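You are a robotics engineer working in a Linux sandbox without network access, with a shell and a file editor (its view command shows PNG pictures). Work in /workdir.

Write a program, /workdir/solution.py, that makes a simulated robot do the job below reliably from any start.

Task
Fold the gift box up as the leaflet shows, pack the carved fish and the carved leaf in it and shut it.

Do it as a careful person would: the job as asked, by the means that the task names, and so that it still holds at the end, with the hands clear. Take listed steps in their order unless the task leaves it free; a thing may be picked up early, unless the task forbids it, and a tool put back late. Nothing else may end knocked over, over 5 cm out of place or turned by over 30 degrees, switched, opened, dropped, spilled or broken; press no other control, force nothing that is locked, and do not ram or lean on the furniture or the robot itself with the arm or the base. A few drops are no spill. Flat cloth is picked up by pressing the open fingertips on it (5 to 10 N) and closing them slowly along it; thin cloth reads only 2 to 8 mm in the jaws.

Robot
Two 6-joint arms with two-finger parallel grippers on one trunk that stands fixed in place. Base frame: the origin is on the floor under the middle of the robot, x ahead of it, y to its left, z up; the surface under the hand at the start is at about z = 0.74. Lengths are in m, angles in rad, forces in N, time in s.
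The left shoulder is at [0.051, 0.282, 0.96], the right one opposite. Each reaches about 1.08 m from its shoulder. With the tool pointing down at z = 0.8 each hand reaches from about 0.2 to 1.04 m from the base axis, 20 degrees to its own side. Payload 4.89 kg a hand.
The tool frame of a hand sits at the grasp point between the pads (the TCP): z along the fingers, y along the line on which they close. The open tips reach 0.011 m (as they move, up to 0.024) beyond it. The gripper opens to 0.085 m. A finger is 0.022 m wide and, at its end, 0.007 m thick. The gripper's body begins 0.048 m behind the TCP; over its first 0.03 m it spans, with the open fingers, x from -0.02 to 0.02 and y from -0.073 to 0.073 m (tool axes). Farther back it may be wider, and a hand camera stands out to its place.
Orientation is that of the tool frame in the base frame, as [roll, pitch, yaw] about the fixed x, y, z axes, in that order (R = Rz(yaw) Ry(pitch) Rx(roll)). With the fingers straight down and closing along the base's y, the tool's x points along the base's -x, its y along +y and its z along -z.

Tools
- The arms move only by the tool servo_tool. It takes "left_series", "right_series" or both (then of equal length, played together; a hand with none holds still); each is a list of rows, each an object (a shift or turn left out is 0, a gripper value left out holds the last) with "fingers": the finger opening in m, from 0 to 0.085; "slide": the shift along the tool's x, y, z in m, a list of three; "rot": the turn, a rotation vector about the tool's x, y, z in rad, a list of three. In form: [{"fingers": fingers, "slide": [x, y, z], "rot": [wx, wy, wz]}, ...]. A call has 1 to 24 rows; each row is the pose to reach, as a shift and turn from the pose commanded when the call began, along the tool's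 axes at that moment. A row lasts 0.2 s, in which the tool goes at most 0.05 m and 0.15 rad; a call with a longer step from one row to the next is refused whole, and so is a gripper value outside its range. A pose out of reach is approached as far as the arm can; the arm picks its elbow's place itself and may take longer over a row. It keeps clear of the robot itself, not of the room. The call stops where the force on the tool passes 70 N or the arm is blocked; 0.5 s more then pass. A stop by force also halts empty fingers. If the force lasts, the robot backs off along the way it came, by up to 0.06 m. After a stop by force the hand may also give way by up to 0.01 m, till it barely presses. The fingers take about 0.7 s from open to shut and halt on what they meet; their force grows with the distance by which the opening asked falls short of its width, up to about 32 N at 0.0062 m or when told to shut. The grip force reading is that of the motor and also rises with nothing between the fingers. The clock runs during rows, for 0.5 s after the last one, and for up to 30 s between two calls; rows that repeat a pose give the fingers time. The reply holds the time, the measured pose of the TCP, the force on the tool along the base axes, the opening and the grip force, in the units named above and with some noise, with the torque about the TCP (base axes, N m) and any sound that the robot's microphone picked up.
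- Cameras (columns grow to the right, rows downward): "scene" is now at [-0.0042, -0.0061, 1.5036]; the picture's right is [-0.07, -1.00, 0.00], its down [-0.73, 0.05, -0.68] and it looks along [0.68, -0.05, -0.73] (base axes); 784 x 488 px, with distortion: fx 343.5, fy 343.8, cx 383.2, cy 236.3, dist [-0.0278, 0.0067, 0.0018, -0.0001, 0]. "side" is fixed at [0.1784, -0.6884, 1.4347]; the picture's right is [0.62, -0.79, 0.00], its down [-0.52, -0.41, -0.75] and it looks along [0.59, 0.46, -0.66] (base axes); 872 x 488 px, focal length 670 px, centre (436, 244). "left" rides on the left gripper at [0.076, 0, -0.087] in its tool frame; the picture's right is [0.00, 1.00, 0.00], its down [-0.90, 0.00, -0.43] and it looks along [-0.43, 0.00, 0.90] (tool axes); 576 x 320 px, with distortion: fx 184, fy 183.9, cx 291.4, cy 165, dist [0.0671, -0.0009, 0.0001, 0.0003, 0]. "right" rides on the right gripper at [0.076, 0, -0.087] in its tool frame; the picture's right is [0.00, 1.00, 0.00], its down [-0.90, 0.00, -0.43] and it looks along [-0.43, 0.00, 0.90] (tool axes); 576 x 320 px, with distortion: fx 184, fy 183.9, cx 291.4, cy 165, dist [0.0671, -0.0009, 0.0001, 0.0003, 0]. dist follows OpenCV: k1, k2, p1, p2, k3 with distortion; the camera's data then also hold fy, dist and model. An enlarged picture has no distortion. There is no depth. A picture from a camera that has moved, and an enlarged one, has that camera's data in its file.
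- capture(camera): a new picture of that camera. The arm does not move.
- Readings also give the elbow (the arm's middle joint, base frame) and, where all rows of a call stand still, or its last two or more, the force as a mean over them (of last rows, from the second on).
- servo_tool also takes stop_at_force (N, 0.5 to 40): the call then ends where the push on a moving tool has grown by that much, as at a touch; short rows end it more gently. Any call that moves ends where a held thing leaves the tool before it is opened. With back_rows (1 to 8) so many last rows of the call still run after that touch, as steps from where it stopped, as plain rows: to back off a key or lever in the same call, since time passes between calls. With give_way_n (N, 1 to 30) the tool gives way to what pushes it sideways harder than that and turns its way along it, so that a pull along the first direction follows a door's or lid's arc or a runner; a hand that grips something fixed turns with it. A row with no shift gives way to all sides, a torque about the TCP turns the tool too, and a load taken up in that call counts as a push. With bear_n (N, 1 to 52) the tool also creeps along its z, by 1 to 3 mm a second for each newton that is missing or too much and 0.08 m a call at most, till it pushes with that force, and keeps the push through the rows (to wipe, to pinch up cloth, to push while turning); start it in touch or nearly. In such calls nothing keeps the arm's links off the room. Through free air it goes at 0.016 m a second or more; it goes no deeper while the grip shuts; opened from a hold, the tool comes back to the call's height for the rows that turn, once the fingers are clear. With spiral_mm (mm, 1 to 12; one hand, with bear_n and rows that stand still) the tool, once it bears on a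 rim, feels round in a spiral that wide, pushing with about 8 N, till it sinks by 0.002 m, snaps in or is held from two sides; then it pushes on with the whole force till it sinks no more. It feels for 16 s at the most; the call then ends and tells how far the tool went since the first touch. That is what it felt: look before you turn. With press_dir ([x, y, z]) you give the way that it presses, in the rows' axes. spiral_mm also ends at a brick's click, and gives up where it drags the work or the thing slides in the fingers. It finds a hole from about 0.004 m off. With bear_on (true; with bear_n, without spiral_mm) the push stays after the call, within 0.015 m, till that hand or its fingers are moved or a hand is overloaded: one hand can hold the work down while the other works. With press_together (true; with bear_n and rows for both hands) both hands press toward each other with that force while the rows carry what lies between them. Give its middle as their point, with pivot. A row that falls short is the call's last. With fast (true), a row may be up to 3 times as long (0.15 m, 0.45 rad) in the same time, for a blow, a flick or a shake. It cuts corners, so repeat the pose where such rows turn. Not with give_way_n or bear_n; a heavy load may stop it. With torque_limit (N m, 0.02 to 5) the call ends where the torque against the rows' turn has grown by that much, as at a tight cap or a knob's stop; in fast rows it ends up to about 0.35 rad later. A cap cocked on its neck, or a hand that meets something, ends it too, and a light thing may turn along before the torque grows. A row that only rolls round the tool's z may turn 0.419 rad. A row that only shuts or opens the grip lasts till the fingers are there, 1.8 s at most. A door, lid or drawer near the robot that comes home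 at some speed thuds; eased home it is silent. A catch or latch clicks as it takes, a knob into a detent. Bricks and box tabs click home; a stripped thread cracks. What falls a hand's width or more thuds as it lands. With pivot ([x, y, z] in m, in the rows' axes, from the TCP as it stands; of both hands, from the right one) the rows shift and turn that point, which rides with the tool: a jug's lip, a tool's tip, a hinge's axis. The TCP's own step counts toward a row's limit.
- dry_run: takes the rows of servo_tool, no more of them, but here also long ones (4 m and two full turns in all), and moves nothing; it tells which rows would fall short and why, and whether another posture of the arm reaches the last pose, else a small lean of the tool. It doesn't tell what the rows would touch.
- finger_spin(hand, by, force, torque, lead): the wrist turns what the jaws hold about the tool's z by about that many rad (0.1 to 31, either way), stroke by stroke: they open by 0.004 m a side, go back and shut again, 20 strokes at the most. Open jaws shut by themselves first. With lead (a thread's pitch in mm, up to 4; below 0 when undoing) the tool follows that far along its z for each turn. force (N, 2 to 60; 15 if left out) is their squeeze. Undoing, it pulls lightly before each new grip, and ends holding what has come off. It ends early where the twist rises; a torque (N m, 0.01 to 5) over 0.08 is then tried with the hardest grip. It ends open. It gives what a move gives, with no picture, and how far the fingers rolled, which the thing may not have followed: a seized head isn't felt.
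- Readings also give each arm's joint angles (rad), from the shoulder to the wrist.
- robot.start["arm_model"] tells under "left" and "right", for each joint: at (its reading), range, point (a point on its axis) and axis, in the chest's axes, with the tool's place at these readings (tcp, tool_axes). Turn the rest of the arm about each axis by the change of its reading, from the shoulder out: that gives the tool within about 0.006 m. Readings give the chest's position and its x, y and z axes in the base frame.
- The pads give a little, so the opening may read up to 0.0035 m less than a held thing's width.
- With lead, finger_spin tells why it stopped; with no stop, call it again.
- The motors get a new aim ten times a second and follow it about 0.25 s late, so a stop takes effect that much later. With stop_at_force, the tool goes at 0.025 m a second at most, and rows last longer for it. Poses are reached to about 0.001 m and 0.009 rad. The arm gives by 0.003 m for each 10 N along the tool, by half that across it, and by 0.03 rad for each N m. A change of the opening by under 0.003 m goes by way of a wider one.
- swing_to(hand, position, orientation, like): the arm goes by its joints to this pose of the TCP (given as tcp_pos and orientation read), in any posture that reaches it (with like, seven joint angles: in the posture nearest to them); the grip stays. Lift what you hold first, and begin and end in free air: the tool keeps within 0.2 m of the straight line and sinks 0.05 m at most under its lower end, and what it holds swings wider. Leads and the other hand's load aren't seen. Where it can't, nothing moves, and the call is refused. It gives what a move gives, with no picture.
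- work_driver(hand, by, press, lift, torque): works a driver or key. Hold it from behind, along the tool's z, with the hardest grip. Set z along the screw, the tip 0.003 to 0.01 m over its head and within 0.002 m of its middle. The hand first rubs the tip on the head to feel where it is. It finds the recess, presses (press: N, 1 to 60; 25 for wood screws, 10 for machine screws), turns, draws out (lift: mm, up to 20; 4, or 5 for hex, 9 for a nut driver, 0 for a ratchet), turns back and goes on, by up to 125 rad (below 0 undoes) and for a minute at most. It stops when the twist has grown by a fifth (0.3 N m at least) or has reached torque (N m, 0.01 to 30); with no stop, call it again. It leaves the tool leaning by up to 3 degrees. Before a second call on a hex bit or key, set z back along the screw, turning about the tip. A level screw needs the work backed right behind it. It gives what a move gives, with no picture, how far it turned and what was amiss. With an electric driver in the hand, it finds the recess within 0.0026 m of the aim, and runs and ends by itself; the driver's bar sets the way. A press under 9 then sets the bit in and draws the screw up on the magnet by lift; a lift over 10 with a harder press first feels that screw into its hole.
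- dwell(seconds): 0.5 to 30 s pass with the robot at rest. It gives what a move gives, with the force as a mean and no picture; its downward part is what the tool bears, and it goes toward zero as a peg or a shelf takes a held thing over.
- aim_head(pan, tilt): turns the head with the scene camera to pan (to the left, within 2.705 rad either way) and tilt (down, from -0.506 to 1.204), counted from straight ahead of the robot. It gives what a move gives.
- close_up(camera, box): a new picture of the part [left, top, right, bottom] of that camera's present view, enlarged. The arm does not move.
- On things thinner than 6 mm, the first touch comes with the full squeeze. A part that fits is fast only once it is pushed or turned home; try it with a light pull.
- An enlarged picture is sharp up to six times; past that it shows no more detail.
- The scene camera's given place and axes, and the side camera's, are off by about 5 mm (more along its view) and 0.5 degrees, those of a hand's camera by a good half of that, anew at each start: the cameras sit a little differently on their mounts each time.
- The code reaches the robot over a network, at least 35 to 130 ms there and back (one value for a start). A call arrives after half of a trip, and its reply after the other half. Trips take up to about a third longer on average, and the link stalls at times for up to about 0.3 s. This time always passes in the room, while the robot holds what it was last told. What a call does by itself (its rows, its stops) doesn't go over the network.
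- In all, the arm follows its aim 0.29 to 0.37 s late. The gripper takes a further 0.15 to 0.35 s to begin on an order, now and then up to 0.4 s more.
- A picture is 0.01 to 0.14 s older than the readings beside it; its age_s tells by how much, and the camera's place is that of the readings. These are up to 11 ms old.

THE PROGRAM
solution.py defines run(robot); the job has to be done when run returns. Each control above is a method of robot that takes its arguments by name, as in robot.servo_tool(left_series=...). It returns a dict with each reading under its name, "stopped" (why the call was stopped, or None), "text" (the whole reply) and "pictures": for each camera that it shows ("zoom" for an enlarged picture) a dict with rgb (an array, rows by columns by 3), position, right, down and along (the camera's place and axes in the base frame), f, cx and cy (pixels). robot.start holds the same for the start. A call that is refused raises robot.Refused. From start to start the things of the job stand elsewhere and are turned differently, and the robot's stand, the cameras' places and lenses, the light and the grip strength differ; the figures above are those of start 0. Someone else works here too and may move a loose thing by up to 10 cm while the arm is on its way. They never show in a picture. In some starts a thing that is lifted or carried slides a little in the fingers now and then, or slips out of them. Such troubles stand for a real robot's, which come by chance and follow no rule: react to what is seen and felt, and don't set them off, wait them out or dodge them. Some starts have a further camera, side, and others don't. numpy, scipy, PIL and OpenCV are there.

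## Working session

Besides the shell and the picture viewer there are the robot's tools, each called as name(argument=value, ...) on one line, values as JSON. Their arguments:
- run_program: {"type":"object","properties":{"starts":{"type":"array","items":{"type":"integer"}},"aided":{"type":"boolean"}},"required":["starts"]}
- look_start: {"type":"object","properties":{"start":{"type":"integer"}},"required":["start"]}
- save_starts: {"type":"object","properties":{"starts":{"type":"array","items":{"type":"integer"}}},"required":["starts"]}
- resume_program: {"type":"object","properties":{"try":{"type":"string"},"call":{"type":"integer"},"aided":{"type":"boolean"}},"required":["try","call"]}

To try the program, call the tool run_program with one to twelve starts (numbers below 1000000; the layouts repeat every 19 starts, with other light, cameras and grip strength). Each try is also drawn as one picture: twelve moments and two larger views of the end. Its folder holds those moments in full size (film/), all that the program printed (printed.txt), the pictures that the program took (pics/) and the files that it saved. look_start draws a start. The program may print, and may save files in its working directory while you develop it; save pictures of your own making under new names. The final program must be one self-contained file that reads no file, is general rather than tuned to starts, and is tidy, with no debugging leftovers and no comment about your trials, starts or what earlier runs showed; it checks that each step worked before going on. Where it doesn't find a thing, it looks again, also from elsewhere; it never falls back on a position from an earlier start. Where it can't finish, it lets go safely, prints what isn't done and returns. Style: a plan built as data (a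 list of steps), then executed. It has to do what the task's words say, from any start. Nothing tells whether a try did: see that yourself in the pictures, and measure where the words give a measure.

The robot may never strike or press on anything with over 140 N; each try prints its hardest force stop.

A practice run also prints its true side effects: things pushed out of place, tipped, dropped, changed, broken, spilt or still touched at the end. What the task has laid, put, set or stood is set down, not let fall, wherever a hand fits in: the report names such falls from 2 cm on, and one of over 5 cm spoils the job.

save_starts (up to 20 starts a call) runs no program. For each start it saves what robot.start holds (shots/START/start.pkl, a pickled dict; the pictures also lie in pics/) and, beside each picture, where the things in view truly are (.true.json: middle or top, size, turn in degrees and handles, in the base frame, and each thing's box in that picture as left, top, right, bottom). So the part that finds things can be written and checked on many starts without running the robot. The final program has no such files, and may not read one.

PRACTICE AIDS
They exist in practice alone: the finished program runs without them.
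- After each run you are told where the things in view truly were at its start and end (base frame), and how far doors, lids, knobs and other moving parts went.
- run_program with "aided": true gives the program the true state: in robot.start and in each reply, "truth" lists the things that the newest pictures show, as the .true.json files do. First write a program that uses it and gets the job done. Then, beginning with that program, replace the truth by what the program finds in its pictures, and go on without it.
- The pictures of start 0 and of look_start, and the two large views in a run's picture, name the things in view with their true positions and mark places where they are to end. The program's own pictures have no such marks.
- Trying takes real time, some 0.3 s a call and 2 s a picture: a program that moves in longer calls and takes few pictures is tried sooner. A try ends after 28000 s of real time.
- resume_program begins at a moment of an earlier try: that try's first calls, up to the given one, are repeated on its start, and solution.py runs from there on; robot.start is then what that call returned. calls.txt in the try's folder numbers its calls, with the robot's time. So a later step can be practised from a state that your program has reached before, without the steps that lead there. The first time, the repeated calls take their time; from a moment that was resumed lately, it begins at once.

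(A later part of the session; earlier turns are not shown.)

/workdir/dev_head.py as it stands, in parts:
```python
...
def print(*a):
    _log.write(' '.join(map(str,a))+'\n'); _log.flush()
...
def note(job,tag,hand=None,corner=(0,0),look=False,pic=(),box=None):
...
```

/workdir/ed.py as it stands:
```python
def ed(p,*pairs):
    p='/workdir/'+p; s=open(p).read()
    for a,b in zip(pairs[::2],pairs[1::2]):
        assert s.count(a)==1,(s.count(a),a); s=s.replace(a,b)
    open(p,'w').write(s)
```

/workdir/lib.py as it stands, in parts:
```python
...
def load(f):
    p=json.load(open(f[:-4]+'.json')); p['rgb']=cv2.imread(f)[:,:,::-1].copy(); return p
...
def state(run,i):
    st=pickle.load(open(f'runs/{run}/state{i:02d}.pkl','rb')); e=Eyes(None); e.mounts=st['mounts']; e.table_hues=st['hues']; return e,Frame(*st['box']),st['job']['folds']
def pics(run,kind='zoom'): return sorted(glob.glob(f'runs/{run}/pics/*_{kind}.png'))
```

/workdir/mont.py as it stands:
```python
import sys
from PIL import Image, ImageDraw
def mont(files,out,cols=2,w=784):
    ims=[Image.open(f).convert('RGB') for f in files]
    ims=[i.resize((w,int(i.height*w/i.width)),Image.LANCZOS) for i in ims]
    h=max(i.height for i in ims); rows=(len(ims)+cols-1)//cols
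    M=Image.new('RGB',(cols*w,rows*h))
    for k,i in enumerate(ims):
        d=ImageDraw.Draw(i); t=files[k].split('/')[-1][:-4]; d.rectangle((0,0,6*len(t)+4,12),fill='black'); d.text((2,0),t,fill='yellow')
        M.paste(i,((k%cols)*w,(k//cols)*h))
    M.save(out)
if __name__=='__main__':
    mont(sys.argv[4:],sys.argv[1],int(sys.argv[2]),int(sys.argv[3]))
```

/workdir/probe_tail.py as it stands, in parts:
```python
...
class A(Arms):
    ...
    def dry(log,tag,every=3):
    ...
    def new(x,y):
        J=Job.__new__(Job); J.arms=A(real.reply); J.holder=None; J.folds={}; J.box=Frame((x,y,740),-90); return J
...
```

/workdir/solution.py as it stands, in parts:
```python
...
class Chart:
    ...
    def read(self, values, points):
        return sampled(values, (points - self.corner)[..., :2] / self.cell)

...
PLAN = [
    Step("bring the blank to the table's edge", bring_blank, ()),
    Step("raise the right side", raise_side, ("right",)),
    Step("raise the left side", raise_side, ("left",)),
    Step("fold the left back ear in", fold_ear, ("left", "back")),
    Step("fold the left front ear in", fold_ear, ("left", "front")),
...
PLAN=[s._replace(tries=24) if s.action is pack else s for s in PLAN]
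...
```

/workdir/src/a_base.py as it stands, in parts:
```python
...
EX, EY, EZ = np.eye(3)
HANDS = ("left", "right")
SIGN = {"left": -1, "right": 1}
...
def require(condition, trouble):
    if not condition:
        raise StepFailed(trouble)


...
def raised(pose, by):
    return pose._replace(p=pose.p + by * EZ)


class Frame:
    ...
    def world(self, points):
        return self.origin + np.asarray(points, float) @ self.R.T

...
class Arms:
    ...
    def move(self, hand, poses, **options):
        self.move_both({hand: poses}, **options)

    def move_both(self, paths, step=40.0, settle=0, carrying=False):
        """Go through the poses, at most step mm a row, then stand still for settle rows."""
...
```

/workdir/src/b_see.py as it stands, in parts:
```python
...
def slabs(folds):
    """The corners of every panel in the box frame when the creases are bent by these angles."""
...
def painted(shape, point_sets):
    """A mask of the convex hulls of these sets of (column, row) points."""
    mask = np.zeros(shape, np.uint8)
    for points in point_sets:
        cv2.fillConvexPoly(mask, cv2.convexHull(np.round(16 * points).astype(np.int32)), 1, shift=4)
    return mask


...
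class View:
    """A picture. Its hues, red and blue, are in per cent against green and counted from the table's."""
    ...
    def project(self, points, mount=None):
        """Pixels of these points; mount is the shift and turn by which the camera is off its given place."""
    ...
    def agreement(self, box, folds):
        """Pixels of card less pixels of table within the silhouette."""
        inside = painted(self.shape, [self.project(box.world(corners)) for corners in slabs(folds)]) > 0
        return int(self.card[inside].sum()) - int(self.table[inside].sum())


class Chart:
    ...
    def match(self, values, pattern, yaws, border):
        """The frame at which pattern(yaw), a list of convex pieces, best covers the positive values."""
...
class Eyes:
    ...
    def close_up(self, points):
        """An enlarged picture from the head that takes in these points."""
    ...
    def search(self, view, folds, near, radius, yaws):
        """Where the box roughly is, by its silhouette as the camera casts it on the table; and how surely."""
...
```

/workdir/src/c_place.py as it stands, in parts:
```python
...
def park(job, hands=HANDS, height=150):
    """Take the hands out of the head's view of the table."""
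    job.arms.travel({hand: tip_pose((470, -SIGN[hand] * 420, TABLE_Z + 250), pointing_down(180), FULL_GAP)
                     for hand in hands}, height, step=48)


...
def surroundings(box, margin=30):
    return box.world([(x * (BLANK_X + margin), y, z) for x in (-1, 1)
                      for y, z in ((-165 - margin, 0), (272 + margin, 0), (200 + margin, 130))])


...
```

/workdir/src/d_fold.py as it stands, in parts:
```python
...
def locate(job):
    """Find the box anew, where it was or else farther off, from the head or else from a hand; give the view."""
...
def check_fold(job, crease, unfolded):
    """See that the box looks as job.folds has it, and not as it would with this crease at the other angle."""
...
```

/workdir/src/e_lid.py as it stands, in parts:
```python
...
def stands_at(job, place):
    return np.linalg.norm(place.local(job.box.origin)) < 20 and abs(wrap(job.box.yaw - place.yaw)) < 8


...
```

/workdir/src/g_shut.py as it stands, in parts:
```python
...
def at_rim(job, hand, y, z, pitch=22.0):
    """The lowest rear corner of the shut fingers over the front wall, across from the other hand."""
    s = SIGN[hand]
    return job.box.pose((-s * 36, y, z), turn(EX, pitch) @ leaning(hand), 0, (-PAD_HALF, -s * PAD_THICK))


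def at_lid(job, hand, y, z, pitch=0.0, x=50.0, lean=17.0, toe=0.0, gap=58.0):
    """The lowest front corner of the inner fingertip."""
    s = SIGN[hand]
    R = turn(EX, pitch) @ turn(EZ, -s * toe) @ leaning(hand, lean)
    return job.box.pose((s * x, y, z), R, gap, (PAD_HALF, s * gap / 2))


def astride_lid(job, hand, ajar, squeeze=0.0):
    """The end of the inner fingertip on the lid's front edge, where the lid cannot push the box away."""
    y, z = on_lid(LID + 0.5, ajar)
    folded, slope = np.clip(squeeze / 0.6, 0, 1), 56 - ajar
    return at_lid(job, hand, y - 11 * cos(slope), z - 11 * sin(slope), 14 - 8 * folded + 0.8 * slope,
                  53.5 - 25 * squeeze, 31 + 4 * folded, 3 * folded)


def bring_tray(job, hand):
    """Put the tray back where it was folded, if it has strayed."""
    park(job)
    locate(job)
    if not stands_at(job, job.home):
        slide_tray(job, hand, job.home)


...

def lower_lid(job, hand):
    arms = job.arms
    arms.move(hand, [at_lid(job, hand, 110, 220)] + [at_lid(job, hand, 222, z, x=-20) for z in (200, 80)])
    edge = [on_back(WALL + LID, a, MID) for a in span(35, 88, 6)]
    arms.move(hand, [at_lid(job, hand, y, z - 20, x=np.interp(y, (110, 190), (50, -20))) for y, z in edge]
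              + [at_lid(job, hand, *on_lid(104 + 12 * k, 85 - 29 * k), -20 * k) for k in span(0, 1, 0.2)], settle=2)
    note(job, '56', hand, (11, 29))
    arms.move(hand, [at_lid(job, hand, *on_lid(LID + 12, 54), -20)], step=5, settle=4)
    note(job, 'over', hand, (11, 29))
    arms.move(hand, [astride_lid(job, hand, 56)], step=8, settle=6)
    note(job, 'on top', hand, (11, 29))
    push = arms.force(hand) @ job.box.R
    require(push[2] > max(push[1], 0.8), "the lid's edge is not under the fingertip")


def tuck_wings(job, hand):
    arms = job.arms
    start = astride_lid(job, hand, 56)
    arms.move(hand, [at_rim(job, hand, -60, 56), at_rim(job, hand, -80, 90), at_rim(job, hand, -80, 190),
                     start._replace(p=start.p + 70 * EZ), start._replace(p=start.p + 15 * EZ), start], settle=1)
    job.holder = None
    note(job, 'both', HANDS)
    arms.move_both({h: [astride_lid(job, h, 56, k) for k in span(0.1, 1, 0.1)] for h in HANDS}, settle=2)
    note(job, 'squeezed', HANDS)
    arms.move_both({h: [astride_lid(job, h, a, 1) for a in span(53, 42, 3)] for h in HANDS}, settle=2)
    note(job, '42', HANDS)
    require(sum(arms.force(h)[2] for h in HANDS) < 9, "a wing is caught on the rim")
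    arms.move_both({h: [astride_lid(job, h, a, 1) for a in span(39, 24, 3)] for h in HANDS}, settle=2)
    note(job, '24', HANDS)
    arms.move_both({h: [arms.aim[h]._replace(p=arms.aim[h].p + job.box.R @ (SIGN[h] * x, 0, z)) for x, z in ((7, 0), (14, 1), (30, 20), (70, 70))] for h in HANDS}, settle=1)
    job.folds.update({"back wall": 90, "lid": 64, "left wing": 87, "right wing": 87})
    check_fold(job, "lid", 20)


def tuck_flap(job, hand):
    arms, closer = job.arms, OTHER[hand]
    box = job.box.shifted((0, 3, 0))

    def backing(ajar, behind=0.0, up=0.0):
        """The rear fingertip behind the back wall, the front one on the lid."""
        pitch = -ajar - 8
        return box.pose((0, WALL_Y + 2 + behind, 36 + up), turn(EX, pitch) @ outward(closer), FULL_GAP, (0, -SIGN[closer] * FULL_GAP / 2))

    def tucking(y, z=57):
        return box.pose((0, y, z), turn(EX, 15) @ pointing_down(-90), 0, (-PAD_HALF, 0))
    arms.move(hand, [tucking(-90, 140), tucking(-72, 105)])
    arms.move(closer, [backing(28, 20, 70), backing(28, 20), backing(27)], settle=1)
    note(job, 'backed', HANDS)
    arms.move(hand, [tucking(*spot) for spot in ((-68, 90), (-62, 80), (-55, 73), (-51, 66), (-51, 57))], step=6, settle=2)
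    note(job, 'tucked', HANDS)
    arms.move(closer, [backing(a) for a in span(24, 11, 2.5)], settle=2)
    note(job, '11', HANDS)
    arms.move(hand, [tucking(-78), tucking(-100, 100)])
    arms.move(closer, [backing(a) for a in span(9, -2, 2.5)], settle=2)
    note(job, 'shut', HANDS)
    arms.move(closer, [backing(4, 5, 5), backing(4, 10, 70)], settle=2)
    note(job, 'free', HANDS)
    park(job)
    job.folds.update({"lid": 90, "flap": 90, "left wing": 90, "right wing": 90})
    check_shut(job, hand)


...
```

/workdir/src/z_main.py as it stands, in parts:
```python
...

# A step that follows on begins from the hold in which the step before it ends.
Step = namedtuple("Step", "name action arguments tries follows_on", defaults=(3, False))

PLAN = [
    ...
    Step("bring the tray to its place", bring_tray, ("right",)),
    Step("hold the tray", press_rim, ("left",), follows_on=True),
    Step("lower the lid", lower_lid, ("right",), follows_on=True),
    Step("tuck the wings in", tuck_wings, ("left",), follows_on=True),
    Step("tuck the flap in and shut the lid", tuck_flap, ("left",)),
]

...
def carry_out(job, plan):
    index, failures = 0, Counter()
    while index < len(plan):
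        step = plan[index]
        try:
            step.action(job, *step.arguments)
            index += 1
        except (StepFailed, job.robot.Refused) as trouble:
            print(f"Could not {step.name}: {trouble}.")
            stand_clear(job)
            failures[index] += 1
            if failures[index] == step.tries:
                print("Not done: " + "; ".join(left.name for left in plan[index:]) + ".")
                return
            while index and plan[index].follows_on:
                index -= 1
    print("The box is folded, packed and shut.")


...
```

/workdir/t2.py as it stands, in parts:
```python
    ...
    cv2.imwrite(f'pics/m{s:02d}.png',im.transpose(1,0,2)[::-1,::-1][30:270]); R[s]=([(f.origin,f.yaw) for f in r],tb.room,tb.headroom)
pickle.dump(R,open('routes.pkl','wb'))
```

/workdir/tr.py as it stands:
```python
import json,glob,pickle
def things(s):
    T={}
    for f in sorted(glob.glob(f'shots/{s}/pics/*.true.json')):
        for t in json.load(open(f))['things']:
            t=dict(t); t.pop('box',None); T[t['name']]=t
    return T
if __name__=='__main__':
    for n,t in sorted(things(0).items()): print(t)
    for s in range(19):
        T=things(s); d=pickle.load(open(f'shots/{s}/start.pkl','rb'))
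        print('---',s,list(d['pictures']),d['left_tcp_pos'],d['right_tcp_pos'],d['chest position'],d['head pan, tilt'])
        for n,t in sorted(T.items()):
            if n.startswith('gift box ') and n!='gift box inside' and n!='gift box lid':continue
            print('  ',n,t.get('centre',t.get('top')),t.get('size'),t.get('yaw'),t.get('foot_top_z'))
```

resume_program(try="037_start13", call=139, aided=true)

```text
start 13: the program ran to its end; ended at 678 s after 240 calls; force stops 3, the hardest at 79 N; side effects: gift leaf was dropped, not set down; carved leaf was let fall 6 cm into its place; picture: runs/046_start13/film.png
truly, at the start (base frame, m): gift box middle [0.581, -0.143, 0.741], turned -110.0 degrees; carved fish middle [0.552, 0.091, 0.758], turned -51.0 degrees; gift box inside top [0.582, -0.144, 0.743], turned -110.0 degrees; carved leaf middle [0.617, 0.145, 0.758], turned -51.0 degrees; gift box right lid wing middle [0.712, -0.297, 0.741], turned to 0.0 degrees (shut 90.0, open 0.0); gift box right back ear middle [0.626, -0.276, 0.741], turned to 0.0 degrees (shut 90.0, open 0.0); gift box lid middle [0.743, -0.203, 0.741], turned to -0.0 degrees (shut 90.0, open 0.0); gift box back wall middle [0.664, -0.174, 0.741], turned to -0.0 degrees (shut 90.0, open 0.0); gift box lid flap middle [0.818, -0.23, 0.741], turned to 0.0 degrees (shut 90.0, open 0.0); gift box right side middle [0.543, -0.246, 0.741], turned to 0.0 degrees (shut 90.0, open 0.0); gift box left lid wing middle [0.78, -0.111, 0.741], turned to 0.0 degrees (shut 90.0, open 0.0); orange t-shirt middle [0.791, 0.327, 0.783], its own corners (two of the hem, then the upper outer ends) [[0.8, 0.233, 0.744], [0.774, 0.337, 0.742], [0.919, 0.247, 0.752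], [0.725, 0.263, 0.741]], the middle of its top edge [0.824, 0.437, 0.744], 12% lying open; box leaflet middle [0.886, -0.507, 0.873], turned -77.0 degrees; gift box left back ear middle [0.701, -0.072, 0.741], turned to 0.0 degrees (shut 90.0, open 0.0); duster middle [0.586, 0.349, 0.758], its own corners [[0.647, 0.412, 0.741], [0.688, 0.293, 0.753], [0.46, 0.288, 0.741], [0.544, 0.456, 0.741]], 34% lying open; gift box right front ear middle [0.457, -0.214, 0.741], turned to -0.0 degrees (shut 90.0, open 0.0)
truly, at the end (base frame, m): gift box middle [0.542, -0.148, 0.741], turned -91.0 degrees; carved fish middle [0.546, -0.183, 0.752], turned -27.0 degrees; gift box inside top [0.544, -0.148, 0.743], turned -91.0 degrees; carved leaf middle [0.527, -0.104, 0.752], turned -45.0 degrees; duster middle [0.586, 0.349, 0.758], its own corners [[0.647, 0.412, 0.741], [0.688, 0.293, 0.753], [0.46, 0.288, 0.741], [0.544, 0.456, 0.741]], 34% lying open; gift box right lid wing middle [0.544, -0.231, 0.774], turned to 87.4 degrees (shut 90.0, open 0.0); gift box right side middle [0.54, -0.235, 0.764], turned to 89.2 degrees (shut 90.0, open 0.0); gift box right back ear middle [0.603, -0.21, 0.764], turned to 91.6 degrees (shut 90.0, open 0.0); gift box lid flap middle [0.471, -0.147, 0.788], turned to 25.2 degrees (shut 90.0, open 0.0); gift box wall top middle [0.478, -0.147, 0.786], turned to 91.0 degrees (shut 90.0, open 0.0); gift box lid middle [0.549, -0.148, 0.79], turned to 89.2 degrees (shut 90.0, open 0.0); gift box front wall middle [0.475, -0.147, 0.764], turned to 89.4 degrees (shut 90.0, open 0.0); gift box inner wall middle [0.482, -0.147, 0.764], turned to 88.0 degrees (shut 90.0, open 0.0); gift box back wall middle [0.61, -0.149, 0.764], turned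 to 87.2 degrees (shut 90.0, open 0.0); orange t-shirt middle [0.791, 0.327, 0.783], its own corners (two of the hem, then the upper outer ends) [[0.8, 0.233, 0.744], [0.774, 0.337, 0.742], [0.919, 0.247, 0.752], [0.725, 0.263, 0.741]], the middle of its top edge [0.824, 0.437, 0.744], 12% lying open; gift box left front ear middle [0.479, -0.088, 0.764], turned to 89.6 degrees (shut 90.0, open 0.0)
truly, parts that move: gift box right lid wing turns from 90 (shut) to 0 (open) degrees: 0 at the start, 0 to 97.5 on the way, 87.4 at the end; gift box right back ear turns from 90 (shut) to 0 (open) degrees: 0 at the start, 0 to 91.7 on the way, 91.6 at the end; gift box lid turns from 90 (shut) to 0 (open) degrees: -0 at the start, -0.5 to 90.1 on the way, 89.2 at the end; gift box back wall turns from 90 (shut) to 0 (open) degrees: -0 at the start, -0 to 90.6 on the way, 87.2 at the end; gift box lid flap turns from 90 (shut) to 0 (open) degrees: 0 at the start, 0 to 70.8 on the way, 25.2 at the end; gift box right side turns from 90 (shut) to 0 (open) degrees: 0 at the start, 0 to 89.3 on the way, 89.2 at the end; gift box left lid wing turns from 90 (shut) to 0 (open) degrees: 0 at the start, 0 to 100.3 on the way, 87.4 at the end; gift box left back ear turns from 90 (shut) to 0 (open) degrees: 0 at the start, 0 to 92.1 on the way, 92.1 at the end
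```

```bash
cd /workdir && ./L 1 'DROPPED|room|gripped|Could|==|Error|Trace|The box|Not done' 150 | grep -v "dropped\.$" | sed -E 's/ box\[.*//; s/F\[[^]]*\]//; s/Grip.along=//; s/, width.*play=/ /'; d=$(ls -d runs/* | tail -1); python3 mont.py pics/a.png 4 400 $d/s*drop.png $d/s*end.png
```

```text
19:41:48
#### runs/046_start13
[145 281s] room [16, 20, 21, 22, 34, 26]: fish[-243. 8. 18.] leaf[-304. 66. 18.]
[150 290s] gripped 8 8): l tip[-236.5 14.2 11.6]  g41.5 fish[-243. 8. 19.] leaf[-304. 66. 18.]
#### DROPPED fish ('carved leaf', 0, -48, 0, 30) (([-279. , 24.9, 18. ]), 47, 0)
[166 309s] room [-18, -14, -14, -9, 11, -13]: fish[-279. 25. 18.] leaf[-304. 66. 18.]
[171 319s] gripped -33 5): l tip[-300.4 0.1 11. ]  g27.3 fish[-278. 24. 19.] leaf[-304. 66. 18.]
[177 328s] room [6, 10, 10, 15, 31, 13]: fish[-260. 8. 18.] leaf[-304. 66. 18.]
[182 338s] gripped 8 8): l tip[-252.4 13.5 11. ]  g41.4 fish[-259. 7. 19.] leaf[-304. 66. 18.]
#### DROPPED fish -95 (([-122.5, 3.8, 10. ]), 110, 0)
[196 357s] room [-6, -2, 6, -8, -9, 11]: fish[-123. 4. 10.] leaf[-304. 67. 18.]
[201 368s] gripped: r tip[40.3 -63.5 22.6]  g9.5 fish[-123. 4. 10.] leaf[-304. 67. 18.]
[208 380s] room [27, 30, 37, 24, 22, 43]: fish[-157. 7. 10.] leaf[-339. 68. 18.]
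[213 391s] gripped 8 8): l tip[-160.7 15.4 2.2]  g41.7 fish[-158. 8. 10.] leaf[-339. 68. 18.]
#### DROPPED fish -75 (([-41.1, -14.7, 31. ]), 55, 153)
[229 416s] room [11, 14, 25, 4, -9, 18]: fish[-41. -15. 31.] leaf[-339. 69. 18.]
[234 426s] gripped 8 8): l tip[-36.3 -9. 4.9]  g43.5 fish[-40. -16. 31.] leaf[-339. 69. 18.]
#### DROPPED fish -105 (([-139.2, -22.3, 9. ]), 127, 180)
[248 445s] room [17, 20, 32, 9, 0, 42]: fish[-140. -22. 9.] leaf[-340. 69. 18.]
[253 456s] gripped 8 8): l tip[-146.2 -16.4 2.1]  g41.4 fish[-141. -24. 10.] leaf[-340. 69. 18.]
[263 474s] == 13 pack the fish (257): fish[34. 9. 12.] leaf[-340. 69. 18.]
[268 483s] room [77, 77, 94, 57, 20]: fish[34. 9. 12.] leaf[-340. 69. 18.]
[273 492s] gripped 8 8): l tip[-334.8 73.8 10.9]  g49.8 fish[34. 9. 12.] leaf[-340. 68. 18.]
#### DROPPED leaf -70 (([-43. , -11.9, 12. ]), 49, 180)
[287 513s] == 14 pack the leaf (311): fish[34. 9. 12.] leaf[-43. -12. 12.]
[294 526s] gripped: r tip[38.6 -64. 24.5]  g9.7 fish[36. 5. 12.] leaf[-42. -15. 12.]
[299 534s] == 15 bring the tray to its place (351): fish[35. 9. 12.] leaf[-42. -12. 12.]
[301 541s] == 16 hold the tray (362): fish[36. 9. 12.] leaf[-42. -12. 12.]
[305 554s] == 17 lower the lid (385): fish[36. 10. 12.] leaf[-42. -11. 12.]
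Could not tuck the wings in: a pose is out of reach.
[318 577s] == 15 bring the tray to its place (420): fish[35. 9. 12.] leaf[-43. -13. 12.]
Could not hold the tray: the front wall is not felt.
[328 594s] == 15 bring the tray to its place (441): fish[36. 8. 12.] leaf[-42. -13. 12.]
[330 601s] == 16 hold the tray (446): fish[33. 14. 12.] leaf[-44. -8. 12.]
Could not lower the lid: the lid's edge is not under the fingertip.
Could not bring the tray to its place: a move ended early: stopped in row 3 (right hand): the force on the tool passed its limit at 77 N (the readings
Could not bring the tray to its place: a move ended early: stopped in row 3 (right hand): the force on the tool passed its limit at 79 N (the readings
Could not bring the tray to its place: a move ended early: stopped in row 3 (right hand): the force on the tool passed its limit at 70 N (the readings
Not done: bring the tray to its place; hold the tray; lower the lid; tuck the wings in; tuck the flap in and shut the lid.
```

View /workdir/pics/a.png

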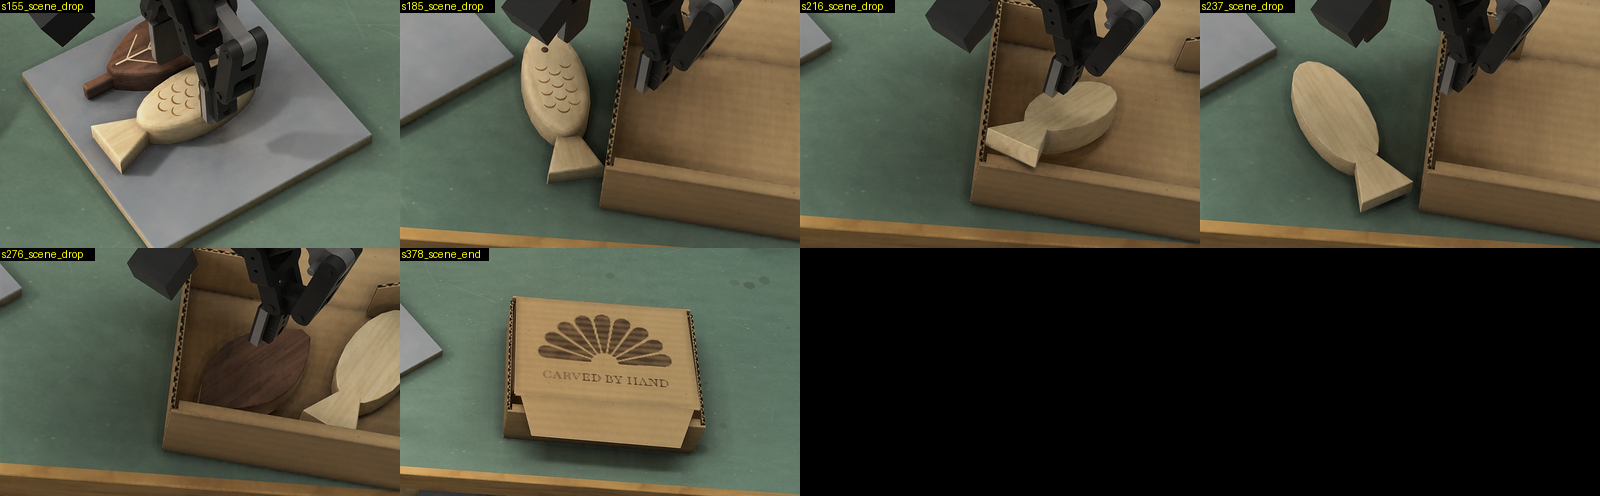

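```bash
cd /workdir; awk '/== 15/{f=1} f{print} /Could not bring/{exit}' runs/046_start13/log.txt | sed -E "s/array//g; s/ +/ /g; s/\[ /[/g; s/fish\[[^]]*\] leaf\[[^]]*\]//" | cut -c1-290 | grep -v FAILED; grep -l "out of reach" runs/03[5-9]*/log.txt
```

```text
[299 534s] == 15 bring the tray to its place (351):  box[0.2 2.3 1. ] 0.1/0 BW35 FLAP56 RW44
[301 541s] rim: l tip[34.9 -53.4 49. ] F[-1.5 -1.3 13.1] g0.0  box[0.2 2.3 1. ] 0.1/0 BW35 FLAP56 LW44 RW44
[301 541s] == 16 hold the tray (362):  box[0.2 2.3 1. ] 0.1/0 BW35 FLAP56 LW44 RW44
[303 549s] 56: r tip[50.6 3.4 143.6] F[0.1 1.1 -0.3] g58.5  box[1.1 3.4 4. ] 0.1/2 BW91 LID32 FLAP56 LW43 RW44
[304 551s] over: r tip[50.6 -10.7 156.7] F[-0.3 0.7 0.5] g58.5  box[1.1 3.4 2. ] 0.1/0 BW91 LID31 FLAP56 LW43 RW44
[305 554s] on top: r tip[54. -13.4 150.5] F[1.3 -1.5 3.5] g58.5  box[1.1 3.4 1. ] 0.1/0 BW85 LID37 FLAP59 LW43 RW47
[305 554s] == 17 lower the lid (385):  box[1.1 3.4 1. ] 0.1/0 BW85 LID37 FLAP59 LW43 RW47
[306 557s] both: l tip[-80.3 2.1 137. ] F[1.2 -0.4 2. ] g58.1 r tip[78.9 1.5 137.6] F[0.9 -1.3 1. ] g58.5  box[1.1 3.4 1. ] 0.1/0 BW83 LID40 FLAP59 LW44 RW47
[307 560s] squeezed: l tip[-54.9 -1. 133.9] F[-5.6 -1. 0.2] g59.0 r tip[54.9 -0.8 134.7] F[6.2 0.1 1.6] g59.3  box[0.6 7.4 1. ] 0.1/0 BW84 LID39 FLAP57 LW96 RW98
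[308 562s] 42: l tip[-55.3 -20.6 113.7] F[-5.5 -0.3 1. ] g58.5 r tip[54.5 -21.2 114.6] F[5.6 -0.6 1.4] g59.3  box[-0.8 10.2 1. ] 0.1/0 BW90 LID46 FLAP57 LW99 RW97
[309 565s] 24: l tip[-54.6 -38.9 83.3] F[-4.9 -0.1 -0.5] g58.9 r tip[54.9 -37.8 84.4] F[5.1 0. 2.1] g59.4  box[-0.6 8.2 2. ] 0.1/0 BW91 LID63 FLAP56 LW100 RW96
 >> 310 ["right hand out of reach, approached as far as the arm can: row 4 (row 4: the arm would meet the robot's body; short by 0.027 m and 0.0 rad)"]
[310 567s] failed: l tip[-100.6 -38.1 128.4] F[-0.2 0.6 -0.4] g57.4 r tip[85.6 -37.7 107.2] F[-0.6 -0.6 -0.6] g58.2  box[0.3 9.3 1. ] 0.1/0 BW90 LID62 FLAP56 LW87 RW87
Could not tuck the wings in: a pose is out of reach.
 >> 315 ["right hand out of reach, approached as far as the arm can: row 1 (row 1: the arm would meet the robot's body; short by 0.014 m and 0.0 rad)"]
[318 577s] locate 720 0 [122.9 -178.2] d[-0.5 6.1] 0.0:  box[0.3 9.3 1. ] 0.1/0 BW90 LID62 FLAP56 LW87 RW87
[318 577s] == 15 bring the tray to its place (420):  box[0.8 3.3 1. ] 0.1/0 BW90 LID62 FLAP56 LW87 RW87
[320 584s] rim: l tip[35.1 -56.3 42.1] F[-0.3 -0.2 0. ] g0.0  box[-2.7 15. 1. ] 4.1/0 BW90 LID74 FLAP64 LW87 RW87
[320 584s] failed: l tip[41.1 -67.9 41.2] F[-0.3 -0.2 0. ] g0.0 r tip[275.7 -14.9 249.2] F[0. -0. -0.] g85.2  box[-2.7 15. 1. ] 4.1/0 BW90 LID74 FLAP64 LW87 RW87
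Could not hold the tray: the front wall is not felt.
[328 594s] locate 755 5 [126.1 -174.4] d[-2.5 12.5] 3.4:  box[-2.7 15. 1. ] 4.1/0 BW90 LID73 FLAP56 RW87
[328 594s] == 15 bring the tray to its place (441):  box[-0.1 2.5 1. ] 0.6/0 BW90 LID73 FLAP56 RW87
[330 601s] rim: l tip[35.4 -57. 46.6] F[-0.8 -3. 9.6] g0.1  box[-1.5 9.4 1. ] 1.6/0 BW91 LID82 FLAP56 LW87 RW87
[330 601s] == 16 hold the tray (446):  box[-1.5 9.4 1. ] 1.6/0 BW91 LID82 FLAP56 LW87 RW87
[332 609s] 56: r tip[51. 2.5 143. ] F[-0.1 -0.5 -0.3] g58.4  box[-1.5 9.4 1. ] 1.6/0 BW91 LID82 FLAP54 LW87 RW87
[333 611s] over: r tip[51.4 -11.4 155.4] F[-0.1 -0.1 -0.1] g58.4  box[-1.5 9.4 1. ] 1.6/0 BW91 LID83 FLAP54 LW87 RW87
[334 614s] on top: r tip[54.7 -12.1 149.1] F[0.1 0.3 0.2] g58.4  box[-1.5 9.4 1. ] 1.6/0 BW91 LID83 FLAP53 LW87 RW87
[334 614s] failed: l tip[41.1 -68.8 44.7] F[0.2 -3.2 7.8] g0.1 r tip[79.5 2.3 137.2] F[0.1 0.3 0.2] g58.4  box[-1.5 9.4 1. ] 1.6/0 BW91 LID83 FLAP53 LW87 RW87
Could not lower the lid: the lid's edge is not under the fingertip.
[342 625s] locate 455 5 [121.7 -187.1] d[-2.4 8.2] 2.0:  box[-2.6 10.4 1. ] 1.6/0 BW91 LID83 FLAP51 RW87
[344 627s] locate 445 5 [114.4 -199.9] d[-0.1 0. ] -0.0:  box[-0.1 2.2 1. ] -0.4/0 BW91 LID83 FLAP51 RW87
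 >> 346 ['stops so far: 1, the hardest at 77 N', 'stopped in row 3 (right hand): the force on the tool passed its limit at 77 N (the readings are from after the stop); the commanded pose is now the measured one']
[346 633s] failed: l tip[-565.3 -87.4 247.5] F[0.1 0. 0.1] g85.2 r tip[41.3 -56.9 55.4] F[1.7 1.3 5.7] g42.2  box[1. 2.2 1. ] -0.4/0 BW91 LID87 FLAP15 LW87 RW87
Could not bring the tray to its place: a move ended early: stopped in row 3 (right hand): the force on the tool passed its limit at 77 N (the readings are from after the stop); the commanded pose is now the measured one.
runs/036_start22/log.txt
```

```bash
cd /workdir && cat > margins.py <<'E'
import glob,re,sys,collections
import numpy as np
D=collections.defaultdict(list)
vec=lambda s:np.array(s.split(),float)
for f in sorted(sum([glob.glob(f'runs/{a}*/log.txt') for a in sys.argv[1:]],[])):
    step=0
    for l in open(f):
        if 'FAILED' in l: break
        m=re.match(r'\[\d+ \d+s\] (.*?):(.*)',l)
        if not m: continue
        tag,rest=m[1],m[2]
        F=[vec(x) for x in re.findall(r' F\[(.*?)\]',rest)]; G=[float(x) for x in re.findall(r' g(-?[\d.]+)',rest)]; T=[vec(x) for x in re.findall(r'tip\[(.*?)\]',rest)]
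        w=tag.split()
        if w[0]=='==': last=' '.join(w[2:-1]); continue
        if w[0]=='check': D['check '+' '.join(w[1:-2]).replace('left ','').replace('right ','')+' >-40'].append(float(w[-1]))
        elif w[0]=='locate': D['locate >150'].append(float(w[1]))
        elif w[0]=='survey': v=eval(re.search(r'\[.*?\]',tag)[0]); D['survey hands >200'].append(min(v[:-1])); D['survey head >350'].append(v[-1])
        elif tag=='down' and len(F)==2: D['cage down <4.5'].append(max(F[0][2],F[1][2]))
        elif tag=='caged': D['caged >2.5'].append(abs(F[0][0]-F[1][0]))
        elif tag=='hold': D['hold z <8'].append(T[0][2])
        elif tag=='edge': D['edge >8'].append(abs(F[0][0]))
        elif tag=='pinched': D['pinched lid >1.2' if T[0][2]>100 else 'pinched ear >4.5'].append(G[0])
        elif tag=='130': D['inner wall >1.5'].append(np.linalg.norm(F[0]))
        elif tag=='86': D['front wall >1.2'].append(np.linalg.norm(F[0]))
        elif tag=='gripped': D['front grip 6..12.5'].append(G[0])
        elif tag=='pushed': D['flap >1.5'].append(np.linalg.norm(F[1]))
        elif tag=='turned': D['wing >1.2'].append(min(G))
        elif tag=='rim': D['rim >5'].append(F[0][2])
        elif tag=='on top': D['on top z>.8'].append(F[0][2]); D['on top z-y>0'].append(F[0][2]-F[0][1])
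        elif tag=='42': D['42 <9'].append(F[0][2]+F[1][2])
        elif tag in('both','squeezed','24','backed','tucked','11','shut'):
            b=re.search(r'box\[(.*?)\]',rest); D[tag+' |F|'].append(max(map(np.linalg.norm,F)))
            if b and tag in('both','24','backed'): D[tag+' box y'].append(vec(b[1])[1])
for k,v in D.items(): print(f'{k:26s} n={len(v):3d}',np.percentile(v,[0,10,50,90,100]).round(1))
E
python3 margins.py 036 037; cat probe_tail.py
```

```text
survey hands >200          n= 38 [350.  393.5 462.5 762.5 900. ]
survey head >350           n= 38 [ 585.   844.5 1000.  1083.  1120. ]
cage down <4.5             n= 20 [-0.1 -0.1  0.1  0.5  0.7]
caged >2.5                 n= 20 [ 6.   7.2  9.4 10.3 11.8]
locate >150                n=306 [ 295.  405.  660. 1035. 1230.]
hold z <8                  n= 72 [-1.  -0.7  1.9  2.1  2.4]
edge >8                    n= 36 [14.5 16.8 18.2 20.2 21.8]
check side >-40            n= 36 [1378.  1607.  2795.  5883.5 6191. ]
pinched ear >4.5           n= 72 [ 6.9  7.2 11.4 17.4 29.6]
check back ear >-40        n= 36 [ 410.   497.5  652.5 1093.  1155. ]
check front ear >-40       n= 36 [ 100.   517.  1086.  1809.5 2136. ]
inner wall >1.5            n= 18 [3.  3.  3.4 3.6 3.7]
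front wall >1.2            n= 18 [2.9 3.2 3.4 3.8 3.9]
front grip 6..12.5         n= 36 [ 9.2  9.4  9.6  9.9 10.2]
pinched lid >1.2           n= 18 [2.4 2.8 3.2 3.3 3.5]
flap >1.5                  n= 18 [4.4 4.9 5.2 5.5 5.7]
wing >1.2                  n= 36 [2.5 2.6 2.8 3.2 3.3]
check back wall >-40       n= 18 [ 8674.   9469.3 12265.5 13869.6 14197. ]
rim >5                     n= 12 [10.9 12.5 13.4 15.  15.5]
on top z>.8                n= 12 [2.8 3.  3.1 3.5 3.5]
on top z-y>0               n= 12 [3.7 3.9 4.2 4.8 4.9]
both |F|                   n= 12 [1.6 1.8 2.3 3.5 3.7]
both box y                 n= 12 [1.6 1.6 2.2 3.6 4.1]
squeezed |F|               n= 12 [5.9 6.2 7.1 7.6 7.6]
42 <9                      n= 12 [1.8 1.8 2.4 2.8 3. ]
24 |F|                     n= 12 [4.7 5.1 5.7 6.2 6.6]
24 box y                   n= 12 [6.1 6.8 8.4 9.  9.4]
check lid >-40             n= 12 [ 9499.  10069.5 13159.5 14606.4 14942. ]
backed |F|                 n= 12 [0.4 0.6 0.9 1.2 1.2]
backed box y               n= 12 [0.3 0.7 1.4 2.3 3.4]
tucked |F|                 n= 12 [1.5 1.6 1.9 2.8 3.1]
11 |F|                     n= 12 [4.8 5.1 5.6 5.9 6.2]
shut |F|                   n= 12 [3.1 3.3 3.7 4.2 4.3]
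check wing >-40            n= 24 [1025.  1099.8 1315.  1847.  1931. ]
import traceback,time
note=lambda *a,**k:0
class A(Arms):
    def __init__(s,d): s.reply=d; s.aim={h:s.measured(h) for h in HANDS}; s.log=[]; s.heard=''
    def _play(s,rows,**o):
        ln=[f for f in traceback.extract_stack() if f.name not in('_play','move','move_both','travel','feel','set_gap','follow')][-1]
        for r in rows: s.aim.update(r); s.log.append((dict(s.aim),f'{ln.name}:{ln.lineno}'))
    def force(s,h): return np.zeros(3)
    def gap(s,h): return 9
    def tip(s,h,c=0): return s.aim[h].p
    def press(s,*a): pass
require=lambda *a:0; locate=check_fold=lambda *a:0
HF=hold_floor
def run(robot):
    global hold_floor
    out=open('log.txt','w'); job=Job(robot); park(job); real=job.arms
    def dry(log,tag,every=3):
        log=log[::every]; res=[]; k=0; t0=time.time()
        while k<len(log):
            part=log[k:k+21]; first=part[0][0]
            rows=[{h:first[h]._replace(p=first[h].p+(0,-SIGN[h]*120,60)) for h in HANDS}]+[r for r,_ in part]
            try: r=robot.dry_run(**{h+'_series':[real._relative(h,row[h]) for row in rows] for h in HANDS}); t=r['text']
            except robot.Refused as e: t='REFUSED '+str(e)
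            m=[int(x) for x in re.findall(r'row (\d+)',t)]
            if 'short by' in t or 'REFUSED' in t: res.append((part[max(0,m[0]-2)][1] if m else '',k,t[:330]))
            elif not hasattr(dry,'shown'): dry.shown=1; out.write('OK looks like: '+t+'\n')
            k+=21
        out.write(f'{tag} ({time.time()-t0:.0f}s) '+''.join(f'\n    {x}' for x in res)+'\n'); out.flush()
    def new(x,y):
        J=Job.__new__(Job); J.arms=A(real.reply); J.holder=None; J.folds={}; J.box=Frame((x,y,740),-90); return J
    for x,y in [(620,-30),(620,-110),(620,-190),(570,-240),(570,-80),(522,-30),(522,-160)]:
        for hold in [(0,32,0,35),(0,32,12,33),(0,32,20,30)]:
            J=new(x,y); hand,o='right','left'
            J.arms.aim={hand:J.box.pose((SIGN[hand]*74,-85,70),pointing_down(-90),36),o:J.box.pose((SIGN[o]*40,0,70),turn(EY,25*SIGN[o])@outward(o))}
            hold_floor=lambda j,h,*a:HF(j,h,*hold)
            raise_front(J,hand); roll_front(J,hand); dry(J.arms.log,f'{x} {y} front {hold}')
        hold_floor=HF
        for i,st in enumerate(PLAN):
            if i>8 and st.action is not pack: J.arms.log=[]; st.action(J,*st.arguments); dry(J.arms.log,f'{x} {y} {i}')
        J=new(x,y)
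        for i,st in enumerate(PLAN[1:7]): st.action(J,*st.arguments)
        dry(J.arms.log,f'{x} {y} 1-6',5)
```

```bash
cd /workdir && python3 - <<'E'
from ed import ed
ed('src/g_shut.py','''    arms.move_both({h: [arms.aim[h]._replace(p=arms.aim[h].p + job.box.R @ (SIGN[h] * x, 0, z)) for x, z in ((7, 0), (14, 1), (30, 20), (70, 70))] for h in HANDS}, settle=1)
    job.folds.update({"back wall": 90, "lid": 64, "left wing": 87, "right wing": 87})
    check_fold(job, "lid", 20)
''','''    arms.move_both({h: [leaving(h, *away) for away in ((7, 0), (14, 1), (30, 20))] for h in HANDS})
    arms.move_both({h: [at_lid(job, h, -25, 165, x=105, lean=30)] for h in HANDS}, settle=1)
    look_at_lid(job)
    require(wings_are_in(job), "the lid springs open again")
''','''def tuck_wings(job, hand):
    arms = job.arms
    start = astride_lid(job, hand, 56)
    arms.move(hand, [at_rim(job, hand, -60, 56), at_rim(job, hand, -80, 90), at_rim(job, hand, -80, 190),
                     start._replace(p=start.p + 70 * EZ), start._replace(p=start.p + 15 * EZ), start], settle=1)
''','''def tuck_wings(job, hand):
    """Squeeze both wings in with the outer fingers while the inner ones lower the lid between the sides."""
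    arms = job.arms

    def leaving(h, x, z):
        return arms.aim[h]._replace(p=arms.aim[h].p + job.box.R @ (SIGN[h] * x, 0, z))
    arms.move(hand, [at_rim(job, hand, y, z) for y, z in ((-60, 56), (-80, 90), (-80, 190))]
              + [raised(astride_lid(job, hand, 56), z) for z in (70, 15, 0)], settle=1)
''','''def bring_tray(job, hand):
    """Put the tray back where it was folded, if it has strayed."""
    park(job)
    locate(job)
    if not stands_at(job, job.home):
''','''def look_at_lid(job):
    """See whether the lid lies back, or stands ajar with its wings in the tray."""
    states = [(angle, 0, 43) for angle in (36, 46)] + [(46, angle, 47) for angle in (12, 24)]
    states += [(90, angle, 87) for angle in (40, 52, 64, 76, 88)]
    states = [{**job.folds, "back wall": back, "lid": lid, "left wing": wing, "right wing": wing} for back, lid, wing in states]
    view = job.eyes.close_up(surroundings(job.box))
    note(job, f'lid {[view.agreement(job.box, folds) for folds in states]}')
    job.folds = max(states, key=lambda folds: view.agreement(job.box, folds))
    locate(job)


def wings_are_in(job):
    return job.folds["back wall"] == 90


def bring_tray(job, hand):
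    """Put the open tray back where it was folded, if it has strayed."""
    park(job)
    look_at_lid(job)
    if not wings_are_in(job) and not stands_at(job, job.home):
''','''def lower_lid(job, hand):
''','''def lower_lid(job, hand):
    """Sweep the lid forward from behind, and step over onto its front edge."""
''','''def tuck_flap(job, hand):
''','''def tuck_flap(job, hand):
    """Push the flap in behind the front wall while the other hand backs the box and presses the lid down."""
''')
ed('src/z_main.py','''# A step that follows on begins from the hold in which the step before it ends.
Step = namedtuple("Step", "name action arguments tries follows_on", defaults=(3, False))
''','''# A step that follows on begins where the step before it ends, so that one is repeated with it.
Step = namedtuple("Step", "name action arguments tries follows_on unless", defaults=(3, False, lambda job: False))
''','''    Step("hold the tray", press_rim, ("left",), follows_on=True),
    Step("lower the lid", lower_lid, ("right",), follows_on=True),
    Step("tuck the wings in", tuck_wings, ("left",), follows_on=True),
    Step("tuck the flap in and shut the lid", tuck_flap, ("left",)),
''','''    Step("hold the tray", press_rim, ("left",), follows_on=True, unless=wings_are_in),
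    Step("lower the lid", lower_lid, ("right",), follows_on=True, unless=wings_are_in),
    Step("tuck the wings in", tuck_wings, ("left",), follows_on=True, unless=wings_are_in),
    Step("tuck the flap in and shut the lid", tuck_flap, ("left",), follows_on=True),
''','''            step.action(job, *step.arguments)
            index += 1
''','''            if not step.unless(job):
                step.action(job, *step.arguments)
            index += 1
''')
E
cat > t9.py <<'E'
from lib import *
S=[(a,0,43) for a in (36,46)]+[(46,a,47) for a in (12,24)]+[(90,a,87) for a in (40,52,64,76,88)]
for run in sorted(glob.glob('runs/037*'))[:5]:
    r=run[5:]; Z=pics(r)
    for i,k in ((14,-5),(17,-4),(18,-3)):
        e,box,folds=state(r,i); v=View(e,'scene',load(Z[k])); o=[]
        for b,l,w in S:
            f={**folds,'back wall':b,'lid':l,'left wing':w,'right wing':w,'flap':58}
            ins=painted(v.shape,[v.project(box.world(c)) for c in slabs(f)])>0
            o.append(v.agreement(box,f))
        print(r,i,(np.array(o)-max(o))//100)
E
python3 t9.py
```

```text
037_start13 14 [   0   -7  -19  -47 -300 -301 -298 -296 -296]
037_start13 17 [-300 -306 -296 -276  -13   -3    0   -3   -3]
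037_start13 18 [-297 -303 -293 -273  -13   -5   -3    0   -1]
037_start19 14 [   0  -11  -20  -49 -345 -354 -351 -349 -349]
037_start19 17 [-354 -366 -356 -332  -24   -4    0   -3   -3]
037_start19 18 [-349 -361 -351 -328  -23   -5   -2    0   -1]
037_start27 14 [   0  -14  -21  -49 -351 -368 -364 -361 -360]
037_start27 17 [-369 -383 -374 -351  -37   -5    0   -4   -4]
037_start27 18 [-369 -383 -374 -351  -36   -9   -5   -1    0]
037_start28 14 [   0  -13  -19  -48 -363 -383 -380 -377 -377]
037_start28 17 [-381 -395 -387 -363  -39   -5    0   -3   -3]
037_start28 18 [-381 -396 -387 -363  -39   -8   -4   -1    0]
037_start29 14 [   0   -9  -17  -43 -306 -313 -311 -309 -309]
037_start29 17 [-315 -326 -316 -295  -19   -3    0   -2   -2]
037_start29 18 [-315 -326 -316 -294  -19   -5   -2   -1    0]
```

```bash
cd /workdir && cat > t9.py <<'E'
from lib import *
for run in sorted(glob.glob('runs/037*')):
    r=run[5:]; e,box,folds=state(r,18); v=View(e,'left',load(pics(r,'left')[-1])); a=v.agreement(box,folds)
    print(r,box.origin,round(box.yaw),[v.agreement(box,{**folds,'flap':f})-a for f in (15,25,40)])
E
python3 t9.py; python3 - <<'E'
import re,glob,pickle
from lib import *
R=pickle.load(open('routes.pkl','rb')); print(type(R))
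try: print({k:(np.round(v[-1][0][:2]).astype(int).tolist(),round(v[-1][1])) for k,v in R.items()})
except Exception as e: print(e, str(R)[:300])
s=open('probe_tail.py').read()
i=s.index('    for x,y in [(620')
s=s[:i]+'''    for x,y in [(510,-10),(510,-90),(510,-170),(560,-250),(560,0),(640,-10),(640,-220)]:
        J=new(x,y); J.home=J.box; J.folds={'back wall':0}
        class E: 
            def look(s,h): return s
            def agreement(s,*a): return 0
        J.eyes=E(); J.arms.heard='click click'
        for i,st in enumerate(PLAN):
            if i and st.action is not pack: J.arms.log=[]; st.action(J,*st.arguments); dry(J.arms.log,f'{x} {y} {i}',2 if i>6 else 5)
'''
s=s.replace("locate=check_fold=","locate=check_fold=look_at_lid=").replace("out.write(f'{tag} (","res and out.write(f'{tag} (")
open('probe_tail.py','w').write(s)
E
cat src/*.py probe_tail.py > solution.py
```

```text
037_start13 [ 523.  -151.7  740. ] -98 [-45, -65, -213]
037_start19 [589.8 -87.8 740. ] -92 [-1102, -1294, -937]
037_start27 [ 632.  -136.8  740. ] -91 [-539, -630, -987]
037_start28 [640. -94. 740.] -89 [-1339, -1429, -945]
037_start29 [577.5 -59.3 740. ] -90 [-468, -492, -722]
037_start33 [579.1 -80.  740. ] -91 [-379, -405, -710]
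037_start34 [ 635.6 -124.3  740. ] -90 [-1079, -1197, -927]
037_start35 [ 626.4 -159.2  740. ] -90 [-234, -255, -615]
037_start36 [534.  -28.3 740. ] -92 [-592, -772, -939]
037_start44 [ 632.1 -189.4  740. ] -91 [-587, -784, -944]
<class 'dict'>
type numpy.ndarray doesn't define __round__ method {0: ([(array([ 762.5, -148.5,  740. ]), -261.1537648696269), (array([ 760.4, -146.8,  740. ]), -259.9230118957015), (array([ 756.3, -145.1,  740. ]), -257.69225892177616), (array([ 750.2, -143.4,  740. ]), -254.46150594785075), (array([ 744.1, -141.7,  740. ]), -250.23075297392538), (array([ 736., -
```

run_program(starts=[13], aided=true)

```text
start 13: the program ran to its end; ended at 16 s after 183 calls; force stops 0; side effects: none; picture: runs/047_start13/film.png
truly, at the start (base frame, m): gift box middle [0.581, -0.143, 0.741], turned -110.0 degrees; carved fish middle [0.552, 0.091, 0.758], turned -51.0 degrees; gift box inside top [0.582, -0.144, 0.743], turned -110.0 degrees; carved leaf middle [0.617, 0.145, 0.758], turned -51.0 degrees; gift box right lid wing middle [0.712, -0.297, 0.741], turned to 0.0 degrees (shut 90.0, open 0.0); gift box right back ear middle [0.626, -0.276, 0.741], turned to 0.0 degrees (shut 90.0, open 0.0); gift box lid middle [0.743, -0.203, 0.741], turned to -0.0 degrees (shut 90.0, open 0.0); gift box back wall middle [0.664, -0.174, 0.741], turned to -0.0 degrees (shut 90.0, open 0.0); gift box lid flap middle [0.818, -0.23, 0.741], turned to 0.0 degrees (shut 90.0, open 0.0); gift box right side middle [0.543, -0.246, 0.741], turned to 0.0 degrees (shut 90.0, open 0.0); gift box left lid wing middle [0.78, -0.111, 0.741], turned to 0.0 degrees (shut 90.0, open 0.0); orange t-shirt middle [0.791, 0.327, 0.783],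 its own corners (two of the hem, then the upper outer ends) [[0.8, 0.233, 0.744], [0.774, 0.337, 0.742], [0.919, 0.247, 0.752], [0.725, 0.263, 0.741]], the middle of its top edge [0.824, 0.437, 0.744], 12% lying open; box leaflet middle [0.886, -0.507, 0.873], turned -77.0 degrees; gift box left back ear middle [0.701, -0.072, 0.741], turned to 0.0 degrees (shut 90.0, open 0.0); duster middle [0.586, 0.349, 0.758], its own corners [[0.647, 0.412, 0.741], [0.688, 0.293, 0.753], [0.46, 0.288, 0.741], [0.544, 0.456, 0.741]], 34% lying open; gift box right front ear middle [0.457, -0.214, 0.741], turned to -0.0 degrees (shut 90.0, open 0.0)
truly, at the end (base frame, m): gift box middle [0.581, -0.143, 0.741], turned -110.0 degrees; carved fish middle [0.552, 0.091, 0.758], turned -51.0 degrees; gift box inside top [0.582, -0.144, 0.743], turned -110.0 degrees; carved leaf middle [0.617, 0.145, 0.758], turned -51.0 degrees; duster middle [0.586, 0.349, 0.758], its own corners [[0.647, 0.412, 0.741], [0.688, 0.293, 0.753], [0.46, 0.288, 0.741], [0.544, 0.456, 0.741]], 34% lying open; gift box right side middle [0.543, -0.246, 0.741], turned to 0.0 degrees (shut 90.0, open 0.0); gift box right front ear middle [0.457, -0.214, 0.741], turned to -0.0 degrees (shut 90.0, open 0.0); gift box right back ear middle [0.626, -0.276, 0.741], turned to 0.0 degrees (shut 90.0, open 0.0); gift box right lid wing middle [0.712, -0.297, 0.741], turned to 0.0 degrees (shut 90.0, open 0.0); orange t-shirt middle [0.791, 0.327, 0.783], its own corners (two of the hem, then the upper outer ends) [[0.8, 0.233, 0.744], [0.774, 0.337, 0.742], [0.919, 0.247, 0.752], [0.725, 0.263, 0.741]], the middle of its top edge [0.824, 0.437, 0.744], 12% lying open; gift box front wall middle [0.497, -0.112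, 0.741], turned to -0.0 degrees (shut 90.0, open 0.0); gift box back wall middle [0.664, -0.174, 0.741], turned to -0.0 degrees (shut 90.0, open 0.0); gift box wall top middle [0.473, -0.103, 0.741], turned to -0.0 degrees (shut 90.0, open 0.0); order board middle [0.585, 0.118, 0.744], turned -51.0 degrees; gift box inner wall middle [0.449, -0.094, 0.741], turned to -0.0 degrees (shut 90.0, open 0.0); gift box lid middle [0.743, -0.203, 0.741], turned to -0.0 degrees (shut 90.0, open 0.0)
truly, parts that move: gift box right lid wing turns from 90 (shut) to 0 (open) degrees: 0 at the start, 0 to 0 on the way, 0 at the end; gift box right back ear turns from 90 (shut) to 0 (open) degrees: 0 at the start, 0 to 0 on the way, 0 at the end; gift box lid turns from 90 (shut) to 0 (open) degrees: -0 at the start, -0 to -0 on the way, -0 at the end; gift box back wall turns from 90 (shut) to 0 (open) degrees: -0 at the start, -0 to -0 on the way, -0 at the end; gift box lid flap turns from 90 (shut) to 0 (open) degrees: 0 at the start, 0 to 0 on the way, 0 at the end; gift box right side turns from 90 (shut) to 0 (open) degrees: 0 at the start, 0 to 0 on the way, 0 at the end; gift box left lid wing turns from 90 (shut) to 0 (open) degrees: 0 at the start, 0 to 0 on the way, 0 at the end; gift box left back ear turns from 90 (shut) to 0 (open) degrees: 0 at the start, 0 to 0 on the way, 0 at the end
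```

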